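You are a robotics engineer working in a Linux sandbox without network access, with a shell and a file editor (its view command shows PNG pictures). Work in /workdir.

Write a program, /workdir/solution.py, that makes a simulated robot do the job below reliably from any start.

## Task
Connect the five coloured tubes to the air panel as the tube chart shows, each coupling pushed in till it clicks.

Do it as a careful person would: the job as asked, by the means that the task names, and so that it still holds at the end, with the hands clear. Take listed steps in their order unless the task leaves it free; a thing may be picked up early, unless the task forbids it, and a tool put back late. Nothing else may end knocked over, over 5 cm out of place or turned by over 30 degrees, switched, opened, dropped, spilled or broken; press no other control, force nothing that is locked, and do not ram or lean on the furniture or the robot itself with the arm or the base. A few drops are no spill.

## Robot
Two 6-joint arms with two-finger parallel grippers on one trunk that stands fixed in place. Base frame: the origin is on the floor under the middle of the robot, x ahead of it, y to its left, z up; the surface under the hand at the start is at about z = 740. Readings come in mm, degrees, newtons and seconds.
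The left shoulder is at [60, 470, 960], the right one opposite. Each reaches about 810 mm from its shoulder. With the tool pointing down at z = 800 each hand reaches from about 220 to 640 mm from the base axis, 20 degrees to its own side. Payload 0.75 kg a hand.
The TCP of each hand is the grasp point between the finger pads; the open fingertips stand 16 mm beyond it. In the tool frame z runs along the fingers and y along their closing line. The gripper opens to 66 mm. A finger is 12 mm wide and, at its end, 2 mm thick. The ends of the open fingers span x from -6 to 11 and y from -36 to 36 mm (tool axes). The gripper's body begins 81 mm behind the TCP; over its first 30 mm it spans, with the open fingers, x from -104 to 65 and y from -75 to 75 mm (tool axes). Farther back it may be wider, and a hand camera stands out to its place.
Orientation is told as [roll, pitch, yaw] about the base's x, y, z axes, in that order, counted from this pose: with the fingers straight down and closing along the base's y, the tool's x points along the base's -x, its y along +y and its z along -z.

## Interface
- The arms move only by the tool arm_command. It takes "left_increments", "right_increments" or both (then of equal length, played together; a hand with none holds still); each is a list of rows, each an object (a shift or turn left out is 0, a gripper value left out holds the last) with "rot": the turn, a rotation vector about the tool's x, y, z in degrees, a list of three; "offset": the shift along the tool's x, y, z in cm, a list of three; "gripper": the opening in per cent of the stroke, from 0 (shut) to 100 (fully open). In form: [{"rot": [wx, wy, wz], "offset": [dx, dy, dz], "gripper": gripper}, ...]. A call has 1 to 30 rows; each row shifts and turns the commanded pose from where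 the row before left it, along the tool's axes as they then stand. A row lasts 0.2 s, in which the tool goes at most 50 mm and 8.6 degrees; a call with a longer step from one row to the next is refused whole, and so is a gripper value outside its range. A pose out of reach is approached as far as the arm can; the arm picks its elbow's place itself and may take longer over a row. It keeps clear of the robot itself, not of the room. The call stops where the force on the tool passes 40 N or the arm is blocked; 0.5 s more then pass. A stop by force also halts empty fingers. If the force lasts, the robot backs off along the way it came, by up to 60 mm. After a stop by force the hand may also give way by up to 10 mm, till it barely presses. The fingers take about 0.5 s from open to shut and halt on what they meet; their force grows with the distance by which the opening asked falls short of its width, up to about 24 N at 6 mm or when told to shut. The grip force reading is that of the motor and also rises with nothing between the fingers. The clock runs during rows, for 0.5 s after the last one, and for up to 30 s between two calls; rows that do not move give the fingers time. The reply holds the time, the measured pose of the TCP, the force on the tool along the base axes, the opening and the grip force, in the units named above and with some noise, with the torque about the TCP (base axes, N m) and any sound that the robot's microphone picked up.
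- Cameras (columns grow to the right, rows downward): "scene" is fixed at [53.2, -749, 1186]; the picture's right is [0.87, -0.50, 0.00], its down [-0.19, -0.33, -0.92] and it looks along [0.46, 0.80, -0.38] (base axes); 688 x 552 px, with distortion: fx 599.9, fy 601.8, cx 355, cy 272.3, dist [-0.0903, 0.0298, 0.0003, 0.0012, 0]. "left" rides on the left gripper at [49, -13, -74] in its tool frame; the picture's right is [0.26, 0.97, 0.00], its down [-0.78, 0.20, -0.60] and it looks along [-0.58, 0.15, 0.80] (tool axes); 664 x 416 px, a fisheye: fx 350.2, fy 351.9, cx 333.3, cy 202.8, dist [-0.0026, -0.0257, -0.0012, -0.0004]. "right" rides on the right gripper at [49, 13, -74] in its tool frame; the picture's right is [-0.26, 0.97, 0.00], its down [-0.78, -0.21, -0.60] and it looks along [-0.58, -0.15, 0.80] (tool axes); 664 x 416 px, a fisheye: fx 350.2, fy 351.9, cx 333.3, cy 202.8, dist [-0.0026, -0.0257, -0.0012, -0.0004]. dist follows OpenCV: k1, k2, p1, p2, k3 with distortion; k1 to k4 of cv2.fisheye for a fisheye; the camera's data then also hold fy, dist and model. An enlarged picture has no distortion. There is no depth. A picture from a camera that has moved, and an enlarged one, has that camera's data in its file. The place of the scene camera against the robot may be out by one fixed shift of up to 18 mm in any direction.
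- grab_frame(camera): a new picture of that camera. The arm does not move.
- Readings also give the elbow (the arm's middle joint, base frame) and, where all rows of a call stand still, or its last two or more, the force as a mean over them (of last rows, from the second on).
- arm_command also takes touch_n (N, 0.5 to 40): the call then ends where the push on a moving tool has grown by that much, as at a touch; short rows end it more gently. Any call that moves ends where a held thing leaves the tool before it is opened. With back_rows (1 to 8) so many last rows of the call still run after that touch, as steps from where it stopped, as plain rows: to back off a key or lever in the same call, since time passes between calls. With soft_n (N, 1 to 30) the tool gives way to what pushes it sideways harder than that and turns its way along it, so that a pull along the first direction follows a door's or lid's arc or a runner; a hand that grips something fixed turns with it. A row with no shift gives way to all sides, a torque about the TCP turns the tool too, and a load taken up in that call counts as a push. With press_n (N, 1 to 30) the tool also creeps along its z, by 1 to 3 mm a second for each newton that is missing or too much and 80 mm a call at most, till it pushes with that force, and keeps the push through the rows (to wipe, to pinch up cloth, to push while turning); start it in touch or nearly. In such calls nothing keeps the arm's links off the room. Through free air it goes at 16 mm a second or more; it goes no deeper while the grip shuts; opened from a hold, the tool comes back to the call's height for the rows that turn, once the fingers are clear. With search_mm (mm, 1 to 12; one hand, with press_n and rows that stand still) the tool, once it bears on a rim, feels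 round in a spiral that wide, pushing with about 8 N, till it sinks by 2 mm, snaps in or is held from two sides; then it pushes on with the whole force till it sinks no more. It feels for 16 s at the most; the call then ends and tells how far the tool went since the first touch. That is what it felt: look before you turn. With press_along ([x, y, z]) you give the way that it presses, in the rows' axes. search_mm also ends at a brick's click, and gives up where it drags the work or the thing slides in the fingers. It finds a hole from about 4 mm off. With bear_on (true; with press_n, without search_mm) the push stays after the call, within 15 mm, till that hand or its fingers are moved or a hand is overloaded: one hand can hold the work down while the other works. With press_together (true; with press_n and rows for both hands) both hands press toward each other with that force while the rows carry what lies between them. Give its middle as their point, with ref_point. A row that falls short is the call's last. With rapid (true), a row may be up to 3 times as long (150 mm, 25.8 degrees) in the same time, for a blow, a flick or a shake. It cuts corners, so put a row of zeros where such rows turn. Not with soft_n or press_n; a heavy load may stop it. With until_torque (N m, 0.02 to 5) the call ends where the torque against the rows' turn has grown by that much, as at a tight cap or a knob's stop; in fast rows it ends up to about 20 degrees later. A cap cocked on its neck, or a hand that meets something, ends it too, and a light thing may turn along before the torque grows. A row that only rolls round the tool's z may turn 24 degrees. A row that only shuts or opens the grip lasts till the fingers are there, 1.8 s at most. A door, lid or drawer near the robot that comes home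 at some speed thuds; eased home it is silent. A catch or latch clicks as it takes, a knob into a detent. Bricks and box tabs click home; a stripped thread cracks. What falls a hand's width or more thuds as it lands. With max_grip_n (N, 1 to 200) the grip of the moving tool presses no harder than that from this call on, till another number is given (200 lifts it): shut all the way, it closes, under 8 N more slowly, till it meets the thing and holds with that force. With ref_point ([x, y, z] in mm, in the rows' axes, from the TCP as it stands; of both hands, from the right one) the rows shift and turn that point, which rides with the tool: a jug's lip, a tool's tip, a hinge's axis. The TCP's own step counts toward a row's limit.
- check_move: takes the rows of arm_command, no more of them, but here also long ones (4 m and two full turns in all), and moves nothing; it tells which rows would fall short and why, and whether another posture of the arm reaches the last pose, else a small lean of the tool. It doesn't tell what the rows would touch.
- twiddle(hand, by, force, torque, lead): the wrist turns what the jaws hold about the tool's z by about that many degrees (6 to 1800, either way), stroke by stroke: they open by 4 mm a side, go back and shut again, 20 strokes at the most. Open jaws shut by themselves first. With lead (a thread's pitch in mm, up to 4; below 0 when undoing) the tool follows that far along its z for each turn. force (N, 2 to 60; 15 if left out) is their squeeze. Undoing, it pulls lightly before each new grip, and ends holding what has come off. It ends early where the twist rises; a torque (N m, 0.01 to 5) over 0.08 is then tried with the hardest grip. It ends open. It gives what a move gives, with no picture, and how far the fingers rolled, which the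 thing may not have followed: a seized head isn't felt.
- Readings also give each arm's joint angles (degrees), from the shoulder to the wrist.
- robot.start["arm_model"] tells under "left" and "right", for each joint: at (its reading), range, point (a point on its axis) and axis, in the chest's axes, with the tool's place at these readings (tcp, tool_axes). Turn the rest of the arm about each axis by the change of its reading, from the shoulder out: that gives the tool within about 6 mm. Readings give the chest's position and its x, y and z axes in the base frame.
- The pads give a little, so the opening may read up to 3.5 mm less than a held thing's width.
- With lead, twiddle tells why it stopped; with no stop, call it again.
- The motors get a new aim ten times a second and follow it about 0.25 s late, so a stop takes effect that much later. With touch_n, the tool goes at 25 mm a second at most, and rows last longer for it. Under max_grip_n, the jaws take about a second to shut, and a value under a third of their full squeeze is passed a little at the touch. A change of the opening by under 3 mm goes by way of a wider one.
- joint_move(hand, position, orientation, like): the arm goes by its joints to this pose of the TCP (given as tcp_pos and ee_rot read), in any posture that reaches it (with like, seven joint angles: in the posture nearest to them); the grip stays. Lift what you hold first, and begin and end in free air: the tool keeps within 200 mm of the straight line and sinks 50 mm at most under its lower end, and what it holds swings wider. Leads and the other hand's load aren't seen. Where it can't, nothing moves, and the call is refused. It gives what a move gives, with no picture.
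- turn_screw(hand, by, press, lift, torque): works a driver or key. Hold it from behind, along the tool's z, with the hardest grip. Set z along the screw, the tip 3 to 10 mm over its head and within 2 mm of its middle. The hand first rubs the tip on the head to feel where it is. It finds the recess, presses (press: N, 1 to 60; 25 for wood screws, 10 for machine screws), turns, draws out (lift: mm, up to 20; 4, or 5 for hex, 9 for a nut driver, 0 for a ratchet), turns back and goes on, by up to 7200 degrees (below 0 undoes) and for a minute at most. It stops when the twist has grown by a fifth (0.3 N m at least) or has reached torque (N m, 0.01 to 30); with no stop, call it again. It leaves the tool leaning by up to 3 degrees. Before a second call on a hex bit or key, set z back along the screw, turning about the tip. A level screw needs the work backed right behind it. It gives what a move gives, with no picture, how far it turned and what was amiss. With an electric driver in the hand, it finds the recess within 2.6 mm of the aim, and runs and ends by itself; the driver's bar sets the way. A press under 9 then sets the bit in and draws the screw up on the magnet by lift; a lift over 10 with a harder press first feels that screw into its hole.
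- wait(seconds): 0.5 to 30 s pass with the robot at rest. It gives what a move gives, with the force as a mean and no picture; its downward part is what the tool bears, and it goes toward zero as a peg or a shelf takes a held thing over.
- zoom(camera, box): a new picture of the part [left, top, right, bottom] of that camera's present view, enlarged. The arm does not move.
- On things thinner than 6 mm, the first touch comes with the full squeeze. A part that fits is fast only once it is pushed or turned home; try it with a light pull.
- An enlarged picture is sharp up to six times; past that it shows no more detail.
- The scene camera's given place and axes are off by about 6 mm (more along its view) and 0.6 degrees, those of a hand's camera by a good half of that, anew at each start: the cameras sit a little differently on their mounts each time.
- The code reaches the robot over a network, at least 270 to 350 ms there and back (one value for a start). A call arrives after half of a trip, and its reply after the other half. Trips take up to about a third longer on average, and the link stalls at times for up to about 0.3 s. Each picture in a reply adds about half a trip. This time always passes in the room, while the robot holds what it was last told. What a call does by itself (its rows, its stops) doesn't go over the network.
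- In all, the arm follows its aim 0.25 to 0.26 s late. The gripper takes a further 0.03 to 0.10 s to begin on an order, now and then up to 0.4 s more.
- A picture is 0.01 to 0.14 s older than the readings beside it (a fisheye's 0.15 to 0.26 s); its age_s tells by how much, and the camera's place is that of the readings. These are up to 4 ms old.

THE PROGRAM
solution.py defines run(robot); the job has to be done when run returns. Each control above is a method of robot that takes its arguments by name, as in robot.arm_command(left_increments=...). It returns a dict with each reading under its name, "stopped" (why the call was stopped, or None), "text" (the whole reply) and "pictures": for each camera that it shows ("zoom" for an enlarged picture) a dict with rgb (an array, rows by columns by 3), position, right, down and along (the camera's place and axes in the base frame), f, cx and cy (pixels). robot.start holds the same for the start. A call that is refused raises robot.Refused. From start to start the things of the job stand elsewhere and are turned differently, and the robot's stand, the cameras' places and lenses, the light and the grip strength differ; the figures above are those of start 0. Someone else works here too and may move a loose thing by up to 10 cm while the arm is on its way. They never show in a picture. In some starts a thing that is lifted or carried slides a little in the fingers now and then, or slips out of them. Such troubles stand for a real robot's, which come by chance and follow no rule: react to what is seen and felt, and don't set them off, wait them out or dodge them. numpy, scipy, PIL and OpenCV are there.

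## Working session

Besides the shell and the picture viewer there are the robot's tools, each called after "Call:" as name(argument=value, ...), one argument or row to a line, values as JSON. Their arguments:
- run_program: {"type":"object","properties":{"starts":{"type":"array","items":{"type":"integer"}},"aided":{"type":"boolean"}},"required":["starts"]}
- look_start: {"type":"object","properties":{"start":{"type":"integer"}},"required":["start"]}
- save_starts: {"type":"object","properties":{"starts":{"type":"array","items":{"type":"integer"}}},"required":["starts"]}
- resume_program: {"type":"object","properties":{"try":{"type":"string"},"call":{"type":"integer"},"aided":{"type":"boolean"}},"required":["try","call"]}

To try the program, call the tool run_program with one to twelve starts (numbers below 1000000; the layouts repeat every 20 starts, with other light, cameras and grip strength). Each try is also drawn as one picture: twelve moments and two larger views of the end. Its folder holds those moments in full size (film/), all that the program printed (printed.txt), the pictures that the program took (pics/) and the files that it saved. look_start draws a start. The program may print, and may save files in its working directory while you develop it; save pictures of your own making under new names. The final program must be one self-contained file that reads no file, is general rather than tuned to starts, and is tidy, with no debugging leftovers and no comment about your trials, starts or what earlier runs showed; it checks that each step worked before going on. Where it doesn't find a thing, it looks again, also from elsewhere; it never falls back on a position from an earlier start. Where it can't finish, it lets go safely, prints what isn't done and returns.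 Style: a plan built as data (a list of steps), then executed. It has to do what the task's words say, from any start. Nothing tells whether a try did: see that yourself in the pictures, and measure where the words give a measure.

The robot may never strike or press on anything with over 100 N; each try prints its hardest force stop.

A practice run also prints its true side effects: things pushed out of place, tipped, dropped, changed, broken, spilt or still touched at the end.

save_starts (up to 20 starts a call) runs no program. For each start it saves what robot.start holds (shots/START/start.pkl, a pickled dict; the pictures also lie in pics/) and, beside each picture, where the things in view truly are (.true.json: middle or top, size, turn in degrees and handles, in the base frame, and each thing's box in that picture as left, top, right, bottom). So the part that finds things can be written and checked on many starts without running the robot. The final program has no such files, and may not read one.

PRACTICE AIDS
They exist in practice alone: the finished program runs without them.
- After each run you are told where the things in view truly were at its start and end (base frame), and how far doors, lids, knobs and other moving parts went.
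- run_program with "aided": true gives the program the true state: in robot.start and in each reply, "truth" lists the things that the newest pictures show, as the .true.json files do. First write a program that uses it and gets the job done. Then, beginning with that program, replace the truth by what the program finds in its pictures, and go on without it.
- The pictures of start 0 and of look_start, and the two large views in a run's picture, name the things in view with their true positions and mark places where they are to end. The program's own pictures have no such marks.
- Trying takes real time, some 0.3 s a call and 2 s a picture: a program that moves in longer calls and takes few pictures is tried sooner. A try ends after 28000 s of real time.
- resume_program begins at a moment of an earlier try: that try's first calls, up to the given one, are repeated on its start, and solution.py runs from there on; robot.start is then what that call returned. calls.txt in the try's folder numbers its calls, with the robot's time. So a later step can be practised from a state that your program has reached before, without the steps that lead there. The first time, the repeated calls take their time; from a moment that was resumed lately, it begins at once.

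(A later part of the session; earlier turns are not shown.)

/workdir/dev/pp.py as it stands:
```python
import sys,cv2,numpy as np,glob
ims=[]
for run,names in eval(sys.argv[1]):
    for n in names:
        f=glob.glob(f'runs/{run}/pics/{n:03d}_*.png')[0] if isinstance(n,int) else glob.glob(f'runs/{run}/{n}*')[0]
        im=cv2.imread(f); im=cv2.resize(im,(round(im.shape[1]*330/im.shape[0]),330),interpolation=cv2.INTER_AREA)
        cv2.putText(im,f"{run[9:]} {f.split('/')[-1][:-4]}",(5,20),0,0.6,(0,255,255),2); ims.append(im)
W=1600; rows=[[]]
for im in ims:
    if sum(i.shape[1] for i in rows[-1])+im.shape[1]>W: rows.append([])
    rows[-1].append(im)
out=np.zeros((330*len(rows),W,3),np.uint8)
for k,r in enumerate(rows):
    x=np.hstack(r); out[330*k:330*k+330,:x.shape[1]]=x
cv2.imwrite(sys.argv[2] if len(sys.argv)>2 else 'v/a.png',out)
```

Call:
run_program(
  starts=[100200,100221,100242,100263,100284,100305,100326,100347,100368,100389],
)

```text
start 100200: the program ran to its end; ended at 824 s after 521 calls; force stops 0; side effects: none; picture: runs/030_start100200/film.png
truly, at the start (base frame, mm): blue tube middle [387.0, 95.0, 744.0]; blue coupling middle [491.0, 128.0, 748.0], turned -94.0 degrees; blue coupling middle [485.0, 48.0, 748.0], turned -94.0 degrees; yellow tube middle [300.0, -130.0, 745.0]; yellow coupling middle [383.0, -56.0, 748.0], turned -70.0 degrees; yellow coupling middle [409.0, -136.0, 749.0], turned -72.0 degrees; green tube middle [402.0, 328.0, 744.0]; green coupling middle [509.0, 308.0, 748.0], turned -122.0 degrees; green coupling middle [466.0, 241.0, 748.0], turned -122.0 degrees; red tube middle [333.0, -274.0, 744.0]; red coupling middle [440.0, -295.0, 748.0], turned -123.0 degrees; red coupling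 middle [397.0, -362.0, 748.0], turned -123.0 degrees; black tube middle [394.0, -121.0, 744.0]; black coupling middle [497.0, -85.0, 748.0], turned -93.0 degrees; black coupling middle [494.0, -165.0, 748.0], turned -93.0 degrees
truly, at the end (base frame, mm): blue tube middle [438.0, 143.0, 768.0]; blue coupling middle [538.0, 198.0, 780.0], turned -90.0 degrees; blue coupling middle [538.0, 88.0, 780.0], turned -90.0 degrees; yellow tube middle [438.0, 88.0, 771.0]; yellow coupling middle [538.0, 143.0, 780.0], turned -90.0 degrees; yellow coupling middle [538.0, 33.0, 781.0], turned -90.0 degrees; green tube middle [442.0, -105.0, 768.0]; green coupling middle [537.0, -23.0, 780.0], turned -89.0 degrees; green coupling middle [538.0, -187.0, 780.0], turned -91.0 degrees; red tube middle [441.0, -159.0, 771.0]; red coupling middle [537.0, -77.0, 780.0], turned -90.0 degrees; red coupling middle [537.0, -242.0, 780.0], turned -91.0 degrees; black tube middle [454.0, -214.0, 772.0]; black coupling middle [538.0, -296.0, 780.0], turned -92.0 degrees; black coupling middle [538.0, -133.0, 780.0], turned -89.0 degrees
blue tube: clicked into DRYER IN
blue tube: clicked into AIR OUT
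yellow tube: clicked into DRYER OUT
yellow tube: clicked into FILTER IN
green tube: clicked into METER IN
green tube: clicked into FILTER OUT
red tube: clicked into METER OUT
red tube: clicked into MIXER IN
black tube: clicked into COUNTER IN
black tube: clicked into MIXER OUT
All five tubes are connected.

start 100221: the program ran to its end; ended at 942 s after 567 calls; force stops 0; side effects: none; picture: runs/030_start100221/film.png
truly, at the start (base frame, mm): blue tube middle [329.0, 20.0, 745.0]; blue coupling middle [389.0, 114.0, 748.0], turned -54.0 degrees; blue coupling middle [438.0, 36.0, 748.0], turned -59.0 degrees; yellow tube middle [388.0, -210.0, 744.0]; yellow coupling middle [483.0, -157.0, 748.0], turned -83.0 degrees; yellow coupling middle [494.0, -237.0, 748.0], turned -82.0 degrees; green tube middle [379.0, 133.0, 744.0]; green coupling middle [467.0, 198.0, 748.0], turned -76.0 degrees; green coupling middle [487.0, 120.0, 748.0], turned -75.0 degrees; red tube middle [333.0, -398.0, 744.0]; red coupling middle [402.0, -314.0, 748.0], turned -61.0 degrees; red coupling middle [441.0, -384.0, 748.0], turned -61.0 degrees; black tube middle [383.0, -99.0, 744.0]; black coupling middle [472.0, -37.0, 748.0], turned -77.0 degrees; black coupling middle [490.0, -115.0, 748.0], turned -77.0 degrees
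truly, at the end (base frame, mm): blue tube middle [438.0, 143.0, 770.0]; blue coupling middle [538.0, 198.0, 780.0], turned -90.0 degrees; blue coupling middle [537.0, 87.0, 780.0], turned -90.0 degrees; yellow tube middle [438.0, 87.0, 767.0]; yellow coupling middle [538.0, 142.0, 780.0], turned -90.0 degrees; yellow coupling middle [538.0, 33.0, 780.0], turned -91.0 degrees; green tube middle [443.0, -105.0, 768.0]; green coupling middle [538.0, -23.0, 780.0], turned -89.0 degrees; green coupling middle [538.0, -187.0, 780.0], turned -91.0 degrees; red tube middle [441.0, -160.0, 772.0]; red coupling middle [537.0, -78.0, 780.0], turned -89.0 degrees; red coupling middle [537.0, -242.0, 780.0], turned -91.0 degrees; black tube middle [454.0, -215.0, 772.0]; black coupling middle [537.0, -297.0, 780.0], turned -92.0 degrees; black coupling middle [538.0, -133.0, 780.0], turned -88.0 degrees
yellow tube: clicked into DRYER OUT
yellow tube: clicked into FILTER IN
blue tube: clicked into AIR OUT
blue tube: clicked into DRYER IN
green tube: clicked into METER IN
green tube: clicked into FILTER OUT
red tube: clicked into METER OUT
red tube: clicked into MIXER IN
black tube: clicked into COUNTER IN
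black tube: clicked into MIXER OUT
All five tubes are connected.

start 100242: the program ran to its end; ended at 882 s after 551 calls; force stops 0; side effects: none; picture: runs/030_start100242/film.png
truly, at the start (base frame, mm): blue tube middle [297.0, 53.0, 744.0]; blue coupling middle [398.0, 94.0, 748.0], turned -89.0 degrees; blue coupling middle [399.0, 14.0, 748.0], turned -89.0 degrees; yellow tube middle [353.0, -203.0, 744.0]; yellow coupling middle [458.0, -173.0, 748.0], turned -95.0 degrees; yellow coupling middle [450.0, -252.0, 748.0], turned -95.0 degrees; green tube middle [361.0, 200.0, 744.0]; green coupling middle [459.0, 247.0, 748.0], turned -86.0 degrees; green coupling middle [464.0, 167.0, 748.0], turned -86.0 degrees; red tube middle [382.0, -346.0, 744.0]; red coupling middle [491.0, -339.0, 748.0], turned -108.0 degrees; red coupling middle [467.0, -415.0, 748.0], turned -107.0 degrees; black tube middle [396.0, 40.0, 747.0]; black coupling middle [503.0, 68.0, 748.0], turned -99.0 degrees
truly, at the end (base frame, mm): blue tube middle [438.0, 143.0, 768.0]; blue coupling middle [538.0, 197.0, 780.0], turned -90.0 degrees; blue coupling middle [538.0, 88.0, 780.0], turned -90.0 degrees; yellow tube middle [438.0, 88.0, 770.0]; yellow coupling middle [538.0, 142.0, 780.0], turned -90.0 degrees; green tube middle [443.0, -105.0, 767.0]; green coupling middle [538.0, -23.0, 780.0], turned -89.0 degrees; green coupling middle [538.0, -187.0, 780.0], turned -92.0 degrees; red tube middle [443.0, -160.0, 770.0]; red coupling middle [538.0, -78.0, 780.0], turned -90.0 degrees; red coupling middle [538.0, -242.0, 780.0], turned -90.0 degrees; black tube middle [455.0, -214.0, 771.0]; black coupling middle [538.0, -297.0, 780.0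], turned -92.0 degrees; black coupling middle [537.0, -133.0, 780.0], turned -88.0 degrees
blue tube: clicked into DRYER IN
blue tube: clicked into AIR OUT
yellow tube: clicked into DRYER OUT
yellow tube: clicked into FILTER IN
green tube: clicked into METER IN
green tube: clicked into FILTER OUT
red tube: clicked into METER OUT
red tube: clicked into MIXER IN
black tube: clicked into COUNTER IN
black tube: clicked into MIXER OUT
All five tubes are connected.

start 100263: the program ran to its end; ended at 872 s after 546 calls; force stops 0; side effects: none; picture: runs/030_start100263/film.png
truly, at the start (base frame, mm): blue tube middle [389.0, 127.0, 744.0]; blue coupling middle [497.0, 142.0, 748.0], turned -104.0 degrees; blue coupling middle [478.0, 64.0, 748.0], turned -104.0 degrees; yellow tube middle [377.0, -232.0, 744.0]; yellow coupling middle [473.0, -181.0, 748.0], turned -83.0 degrees; yellow coupling middle [482.0, -260.0, 748.0], turned -83.0 degrees; green tube middle [347.0, 246.0, 744.0]; green coupling middle [445.0, 292.0, 748.0], turned -87.0 degrees; green coupling middle [450.0, 212.0, 748.0], turned -87.0 degrees; red tube middle [402.0, -443.0, 744.0]; red coupling middle [481.0, -368.0, 748.0], turned -68.0 degrees; red coupling middle [511.0, -442.0, 748.0], turned -68.0 degrees; black tube middle [340.0, -30.0, 744.0]; black coupling middle [447.0, -16.0, 748.0], turned -104.0 degrees; black coupling middle [428.0, -93.0, 748.0], turned -104.0 degrees
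truly, at the end (base frame, mm): blue tube middle [439.0, 143.0, 768.0]; blue coupling middle [538.0, 198.0, 780.0], turned -90.0 degrees; blue coupling middle [538.0, 87.0, 780.0], turned -90.0 degrees; yellow tube middle [438.0, 87.0, 771.0]; yellow coupling middle [537.0, 142.0, 780.0], turned -90.0 degrees; yellow coupling middle [538.0, 32.0, 780.0], turned -90.0 degrees; green tube middle [444.0, -105.0, 765.0]; green coupling middle [538.0, -23.0, 780.0], turned -89.0 degrees; green coupling middle [538.0, -187.0, 780.0], turned -91.0 degrees; red tube middle [453.0, -165.0, 780.0]; red coupling middle [538.0, -242.0, 780.0], turned -91.0 degrees; red coupling middle [538.0, -78.0, 780.0], turned -88.0 degrees; black tube middle [443.0, -213.0, 767.0]; black coupling middle [538.0, -133.0, 780.0], turned -89.0 degrees; black coupling middle [538.0, -297.0, 780.0], turned -91.0 degrees
blue tube: clicked into DRYER IN
blue tube: clicked into AIR OUT
yellow tube: clicked into DRYER OUT
yellow tube: clicked into FILTER IN
green tube: clicked into METER IN
green tube: clicked into FILTER OUT
black tube: clicked into MIXER OUT
black tube: clicked into COUNTER IN
red tube: clicked into METER OUT
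red tube: clicked into MIXER IN
All five tubes are connected.

start 100284: the program ran to its end; ended at 813 s after 504 calls; force stops 0; side effects: none; picture: runs/030_start100284/film.png
truly, at the start (base frame, mm): blue tube middle [367.0, 115.0, 744.0]; blue coupling middle [467.0, 158.0, 748.0], turned -88.0 degrees; blue coupling middle [470.0, 78.0, 748.0], turned -88.0 degrees; yellow tube middle [357.0, -91.0, 744.0]; yellow coupling middle [466.0, -79.0, 748.0], turned -105.0 degrees; yellow coupling middle [444.0, -156.0, 748.0], turned -106.0 degrees; green tube middle [290.0, 272.0, 744.0]; green coupling middle [376.0, 338.0, 748.0], turned -74.0 degrees; green coupling middle [398.0, 262.0, 748.0], turned -74.0 degrees; red tube middle [366.0, -299.0, 744.0]; red coupling middle [447.0, -226.0, 748.0], turned -70.0 degrees; red coupling middle [475.0, -301.0, 748.0], turned -70.0 degrees; black tube middle [384.0, 0.0, 744.0]; black coupling middle [485.0, 40.0, 748.0], turned -90.0 degrees; black coupling middle [485.0, -40.0, 748.0], turned -90.0 degrees
truly, at the end (base frame, mm): blue tube middle [438.0, 194.0, 768.0]; blue coupling middle [538.0, 248.0, 780.0], turned -90.0 degrees; blue coupling middle [537.0, 137.0, 780.0], turned -90.0 degrees; yellow tube middle [438.0, 138.0, 769.0]; yellow coupling middle [538.0, 192.0, 780.0], turned -90.0 degrees; yellow coupling middle [538.0, 82.0, 780.0], turned -90.0 degrees; green tube middle [443.0, -55.0, 766.0]; green coupling middle [538.0, 27.0, 780.0], turned -89.0 degrees; green coupling middle [538.0, -137.0, 780.0], turned -91.0 degrees; red tube middle [443.0, -110.0, 769.0]; red coupling middle [538.0, -27.0, 780.0], turned -90.0 degrees; red coupling middle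 [538.0, -192.0, 780.0], turned -91.0 degrees; black tube middle [454.0, -165.0, 772.0]; black coupling middle [538.0, -247.0, 780.0], turned -92.0 degrees; black coupling middle [538.0, -83.0, 780.0], turned -87.0 degrees
blue tube: clicked into DRYER IN
blue tube: clicked into AIR OUT
yellow tube: clicked into DRYER OUT
yellow tube: clicked into FILTER IN
green tube: clicked into FILTER OUT
green tube: clicked into METER IN
red tube: clicked into METER OUT
red tube: clicked into MIXER IN
black tube: clicked into COUNTER IN
black tube: clicked into MIXER OUT
All five tubes are connected.

start 100305: the program ran to its end; ended at 887 s after 539 calls; force stops 0; side effects: none; picture: runs/030_start100305/film.png
truly, at the start (base frame, mm): blue tube middle [302.0, 38.0, 744.0]; blue coupling middle [401.0, 83.0, 748.0], turned -87.0 degrees; blue coupling middle [405.0, 3.0, 748.0], turned -87.0 degrees; yellow tube middle [272.0, -226.0, 744.0]; yellow coupling middle [374.0, -188.0, 748.0], turned -91.0 degrees; yellow coupling middle [373.0, -268.0, 748.0], turned -91.0 degrees; green tube middle [282.0, 141.0, 744.0]; green coupling middle [372.0, 203.0, 748.0], turned -77.0 degrees; green coupling middle [389.0, 124.0, 748.0], turned -77.0 degrees; red tube middle [336.0, -445.0, 744.0]; red coupling middle [398.0, -355.0, 748.0], turned -56.0 degrees; red coupling middle [442.0, -422.0, 748.0], turned -56.0 degrees; black tube middle [320.0, -57.0, 744.0]; black coupling middle [428.0, -63.0, 748.0], turned -115.0 degrees; black coupling middle [395.0, -136.0, 748.0], turned -115.0 degrees; tube chart middle [749.0, -146.0, 903.0], turned -90.0 degrees
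truly, at the end (base frame, mm): blue tube middle [388.0, 92.0, 769.0]; blue coupling middle [487.0, 148.0, 780.0], turned -90.0 degrees; blue coupling middle [488.0, 38.0, 780.0], turned -90.0 degrees; yellow tube middle [389.0, 37.0, 767.0]; yellow coupling middle [488.0, 92.0, 780.0], turned -90.0 degrees; yellow coupling middle [488.0, -17.0, 779.0], turned -91.0 degrees; green tube middle [394.0, -157.0, 764.0]; green coupling middle [488.0, -73.0, 780.0], turned -89.0 degrees; green coupling middle [487.0, -237.0, 780.0], turned -91.0 degrees; red tube middle [405.0, -206.0, 779.0]; red coupling middle [488.0, -292.0, 780.0], turned -92.0 degrees; red coupling middle [488.0, -128.0, 780.0], turned -88.0 degrees; black tube middle [394.0, -266.0, 764.0]; black coupling middle [488.0, -183.0, 780.0], turned -89.0 degrees; black coupling middle [488.0, -347.0, 780.0], turned -91.0 degrees
black tube: clicked into COUNTER IN
black tube: clicked into MIXER OUT
green tube: clicked into METER IN
green tube: clicked into FILTER OUT
red tube: clicked into MIXER IN
red tube: clicked into METER OUT
yellow tube: clicked into FILTER IN
yellow tube: clicked into DRYER OUT
blue tube: clicked into AIR OUT
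blue tube: clicked into DRYER IN
All five tubes are connected.

start 100326: the program ran to its end; ended at 937 s after 579 calls; force stops 0; side effects: none; picture: runs/030_start100326/film.png
truly, at the start (base frame, mm): blue tube middle [278.0, 107.0, 744.0]; blue coupling middle [377.0, 151.0, 748.0], turned -88.0 degrees; blue coupling middle [382.0, 72.0, 748.0], turned -88.0 degrees; yellow tube middle [372.0, -83.0, 746.0]; yellow coupling middle [476.0, -35.0, 748.0], turned -109.0 degrees; yellow coupling middle [450.0, -111.0, 748.0], turned -110.0 degrees; green tube middle [380.0, 394.0, 744.0]; green coupling middle [488.0, 409.0, 748.0], turned -104.0 degrees; green coupling middle [469.0, 331.0, 748.0], turned -104.0 degrees; red tube middle [284.0, -144.0, 745.0]; red coupling middle [377.0, -86.0, 749.0], turned -80.0 degrees; red coupling middle [391.0, -166.0, 748.0], turned -81.0 degrees; black tube middle [391.0, 164.0, 744.0]; black coupling middle [499.0, 163.0, 748.0], turned -113.0 degrees; black coupling middle [469.0, 89.0, 748.0], turned -112.0 degrees
truly, at the end (base frame, mm): blue tube middle [439.0, 242.0, 766.0]; blue coupling middle [538.0, 298.0, 780.0], turned -89.0 degrees; blue coupling middle [537.0, 188.0, 780.0], turned -90.0 degrees; yellow tube middle [450.0, 156.0, 770.0]; yellow coupling middle [538.0, 243.0, 780.0], turned -90.0 degrees; yellow coupling middle [537.0, 133.0, 780.0], turned -90.0 degrees; green tube middle [443.0, -5.0, 769.0]; green coupling middle [538.0, 78.0, 780.0], turned -89.0 degrees; green coupling middle [538.0, -87.0, 780.0], turned -90.0 degrees; red tube middle [442.0, -60.0, 771.0]; red coupling middle [538.0, 22.0, 780.0], turned -89.0 degrees; red coupling middle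 [538.0, -142.0, 780.0], turned -91.0 degrees; black tube middle [454.0, -115.0, 772.0]; black coupling middle [538.0, -196.0, 780.0], turned -92.0 degrees; black coupling middle [538.0, -33.0, 780.0], turned -88.0 degrees
blue tube: clicked into AIR OUT
blue tube: clicked into DRYER IN
yellow tube: clicked into DRYER OUT
yellow tube: clicked into FILTER IN
red tube: clicked into METER OUT
red tube: clicked into MIXER IN
green tube: clicked into FILTER OUT
green tube: clicked into METER IN
black tube: clicked into COUNTER IN
black tube: clicked into MIXER OUT
All five tubes are connected.

start 100347: the program ran to its end; ended at 939 s after 578 calls; force stops 0; side effects: none; picture: runs/030_start100347/film.png
truly, at the start (base frame, mm): blue tube middle [376.0, 72.0, 744.0]; blue coupling middle [475.0, 117.0, 748.0], turned -87.0 degrees; blue coupling middle [480.0, 38.0, 748.0], turned -87.0 degrees; yellow tube middle [372.0, -263.0, 744.0]; yellow coupling middle [470.0, -216.0, 748.0], turned -86.0 degrees; yellow coupling middle [476.0, -296.0, 748.0], turned -86.0 degrees; green tube middle [402.0, 225.0, 744.0]; green coupling middle [507.0, 252.0, 748.0], turned -98.0 degrees; green coupling middle [497.0, 173.0, 748.0], turned -98.0 degrees; red tube middle [262.0, -283.0, 744.0]; red coupling middle [366.0, -248.0, 748.0], turned -93.0 degrees; red coupling middle [361.0, -332.0, 748.0], turned -95.0 degrees; black tube middle [388.0, -93.0, 744.0]; black coupling middle [480.0, -35.0, 748.0], turned -80.0 degrees; black coupling middle [495.0, -114.0, 748.0], turned -80.0 degrees
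truly, at the end (base frame, mm): blue tube middle [439.0, 93.0, 767.0]; blue coupling middle [538.0, 148.0, 780.0], turned -90.0 degrees; blue coupling middle [538.0, 37.0, 780.0], turned -90.0 degrees; yellow tube middle [438.0, 37.0, 769.0]; yellow coupling middle [538.0, 92.0, 780.0], turned -90.0 degrees; yellow coupling middle [537.0, -18.0, 780.0], turned -90.0 degrees; green tube middle [444.0, -155.0, 764.0]; green coupling middle [538.0, -73.0, 780.0], turned -89.0 degrees; green coupling middle [538.0, -237.0, 780.0], turned -91.0 degrees; red tube middle [452.0, -215.0, 780.0]; red coupling middle [538.0, -292.0, 780.0], turned -92.0 degrees; red coupling middle [537.0, -128.0, 780.0], turned -87.0 degrees; black tube middle [443.0, -264.0, 767.0]; black coupling middle [538.0, -183.0, 780.0], turned -88.0 degrees; black coupling middle [538.0, -347.0, 780.0], turned -91.0 degrees
blue tube: clicked into DRYER IN
blue tube: clicked into AIR OUT
yellow tube: clicked into DRYER OUT
yellow tube: clicked into FILTER IN
green tube: clicked into METER IN
green tube: clicked into FILTER OUT
black tube: clicked into MIXER OUT
black tube: clicked into COUNTER IN
red tube: clicked into METER OUT
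red tube: clicked into MIXER IN
All five tubes are connected.

start 100368: the program ran to its end; ended at 936 s after 564 calls; force stops 0; side effects: none; picture: runs/030_start100368/film.png
truly, at the start (base frame, mm): blue tube middle [302.0, 124.0, 744.0]; blue coupling middle [409.0, 143.0, 748.0], turned -101.0 degrees; blue coupling middle [394.0, 65.0, 748.0], turned -101.0 degrees; yellow tube middle [329.0, -239.0, 744.0]; yellow coupling middle [425.0, -181.0, 748.0], turned -79.0 degrees; yellow coupling middle [432.0, -262.0, 748.0], turned -79.0 degrees; green tube middle [273.0, 291.0, 744.0]; green coupling middle [382.0, 290.0, 748.0], turned -113.0 degrees; green coupling middle [351.0, 216.0, 748.0], turned -113.0 degrees; red tube middle [250.0, -330.0, 744.0]; red coupling middle [342.0, -374.0, 748.0], turned -136.0 degrees; red coupling middle [320.0, -402.0, 748.0], turned -115.0 degrees; black tube middle [341.0, -130.0, 744.0]; black coupling middle [424.0, -59.0, 748.0], turned -71.0 degrees; black coupling middle [450.0, -135.0, 748.0], turned -71.0 degrees
truly, at the end (base frame, mm): blue tube middle [389.0, 142.0, 769.0]; blue coupling middle [488.0, 197.0, 780.0], turned -89.0 degrees; blue coupling middle [488.0, 87.0, 780.0], turned -90.0 degrees; yellow tube middle [388.0, 87.0, 771.0]; yellow coupling middle [488.0, 142.0, 780.0], turned -89.0 degrees; yellow coupling middle [488.0, 32.0, 780.0], turned -90.0 degrees; green tube middle [394.0, -104.0, 765.0]; green coupling middle [488.0, -23.0, 780.0], turned -89.0 degrees; green coupling middle [488.0, -187.0, 780.0], turned -91.0 degrees; red tube middle [403.0, -165.0, 780.0]; red coupling middle [488.0, -242.0, 780.0], turned -92.0 degrees; red coupling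 middle [488.0, -78.0, 780.0], turned -88.0 degrees; black tube middle [393.0, -214.0, 766.0]; black coupling middle [488.0, -133.0, 780.0], turned -89.0 degrees; black coupling middle [488.0, -297.0, 780.0], turned -91.0 degrees
blue tube: clicked into DRYER IN
blue tube: clicked into AIR OUT
yellow tube: clicked into DRYER OUT
yellow tube: clicked into FILTER IN
green tube: clicked into FILTER OUT
green tube: clicked into METER IN
black tube: clicked into MIXER OUT
black tube: clicked into COUNTER IN
red tube: clicked into METER OUT
red tube: clicked into MIXER IN
All five tubes are connected.

start 100389: the program ran to its end; ended at 872 s after 549 calls; force stops 0; side effects: none; picture: runs/030_start100389/film.png
truly, at the start (base frame, mm): blue tube middle [372.0, 97.0, 744.0]; blue coupling middle [479.0, 119.0, 748.0], turned -99.0 degrees; blue coupling middle [466.0, 40.0, 748.0], turned -99.0 degrees; yellow tube middle [355.0, -250.0, 744.0]; yellow coupling middle [460.0, -218.0, 748.0], turned -94.0 degrees; yellow coupling middle [454.0, -298.0, 748.0], turned -94.0 degrees; green tube middle [445.0, 296.0, 744.0]; green coupling middle [553.0, 280.0, 748.0], turned -120.0 degrees; green coupling middle [513.0, 211.0, 748.0], turned -120.0 degrees; red tube middle [369.0, -488.0, 744.0]; red coupling middle [438.0, -404.0, 748.0], turned -61.0 degrees; red coupling middle [477.0, -474.0, 748.0], turned -61.0 degrees; black tube middle [398.0, -133.0, 744.0]; black coupling middle [502.0, -101.0, 748.0], turned -95.0 degrees; black coupling middle [495.0, -181.0, 748.0], turned -95.0 degrees
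truly, at the end (base frame, mm): blue tube middle [438.0, 93.0, 768.0]; blue coupling middle [538.0, 147.0, 780.0], turned -90.0 degrees; blue coupling middle [537.0, 37.0, 780.0], turned -90.0 degrees; yellow tube middle [438.0, 37.0, 771.0]; yellow coupling middle [538.0, 92.0, 780.0], turned -90.0 degrees; yellow coupling middle [538.0, -17.0, 780.0], turned -90.0 degrees; green tube middle [444.0, -155.0, 764.0]; green coupling middle [538.0, -73.0, 780.0], turned -89.0 degrees; green coupling middle [538.0, -237.0, 780.0], turned -91.0 degrees; red tube middle [453.0, -215.0, 781.0]; red coupling middle [538.0, -292.0, 780.0], turned -93.0 degrees; red coupling middle [538.0, -128.0, 780.0], turned -88.0 degrees; black tube middle [443.0, -264.0, 767.0]; black coupling middle [538.0, -183.0, 780.0], turned -89.0 degrees; black coupling middle [538.0, -347.0, 780.0], turned -91.0 degrees
blue tube: clicked into DRYER IN
blue tube: clicked into AIR OUT
yellow tube: clicked into DRYER OUT
yellow tube: clicked into FILTER IN
green tube: clicked into METER IN
green tube: clicked into FILTER OUT
black tube: clicked into MIXER OUT
black tube: clicked into COUNTER IN
red tube: clicked into METER OUT
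red tube: clicked into MIXER IN
All five tubes are connected.
```

```bash
cd /workdir && cmp solution.py dev/final_030.py && echo same && ls runs | tail -12 && ls runs/030_start100242/film runs/030_start100242/pics | tail -30
```

```text
same
029_start55656
029_start89319
030_start100200
030_start100221
030_start100242
030_start100263
030_start100284
030_start100305
030_start100326
030_start100347
030_start100368
030_start100389
471_zoom.json
471_zoom.png
482_zoom.json
482_zoom.png
508_right.json
508_right.png
510_zoom.json
510_zoom.png
512_zoom.json
512_zoom.png
525_zoom.json
525_zoom.png
550_right.json
550_right.png
552_zoom.json
552_zoom.png
554_zoom.json
554_zoom.png
566_zoom.json
566_zoom.png
589_zoom.json
589_zoom.png
591_zoom.json
591_zoom.png
593_zoom.json
593_zoom.png
597_zoom.json
597_zoom.png
600_zoom.json
600_zoom.png
```

View /workdir/runs/030_start100242/film.png

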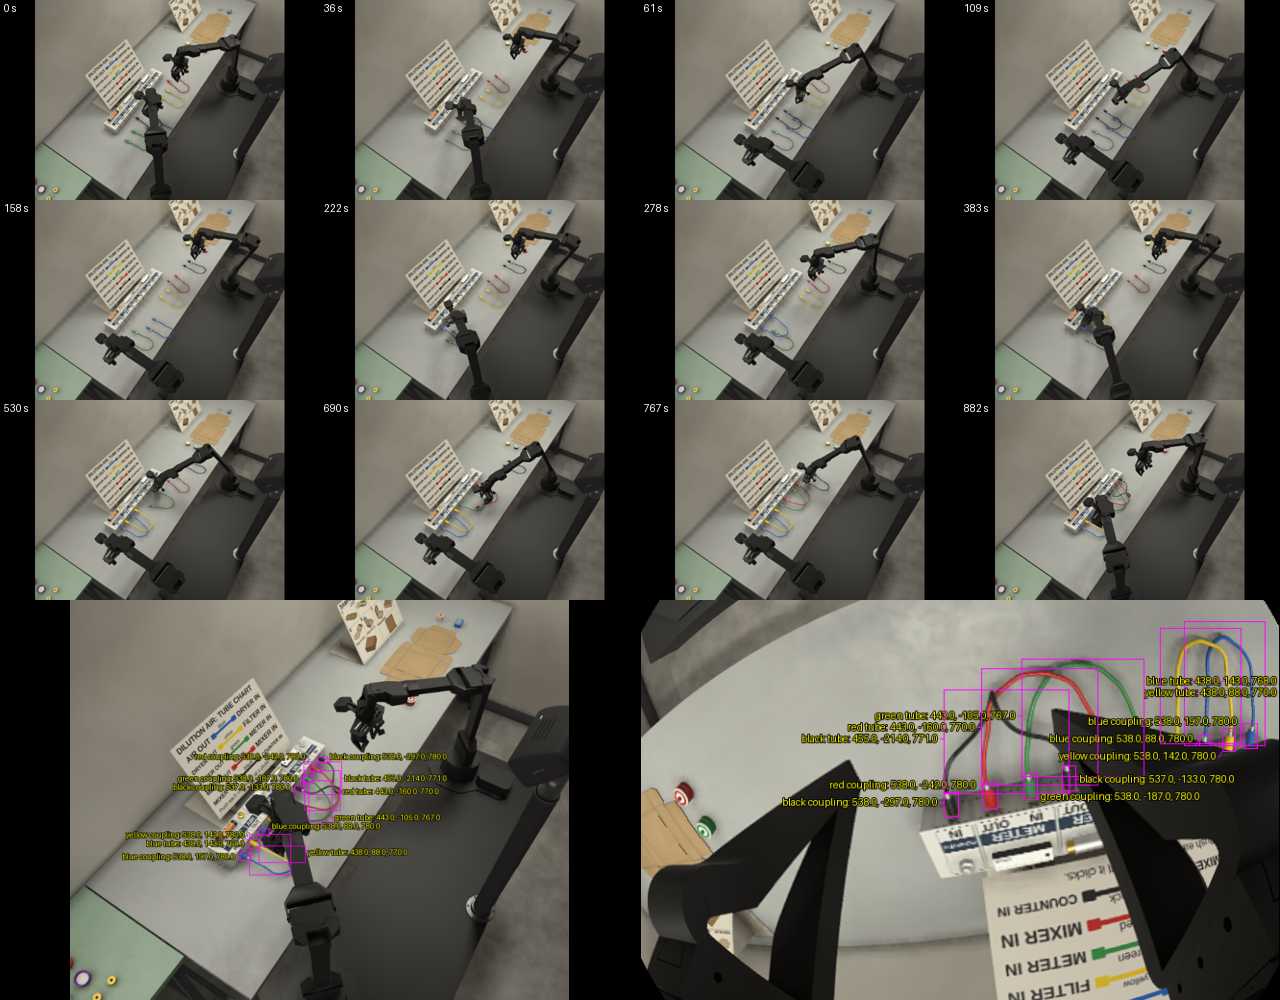

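```bash
cd /workdir && python3 dev/pp.py "[('030_start100242',[589,591,593,597,600])]" v/a.png
```

```text
(no output)
```

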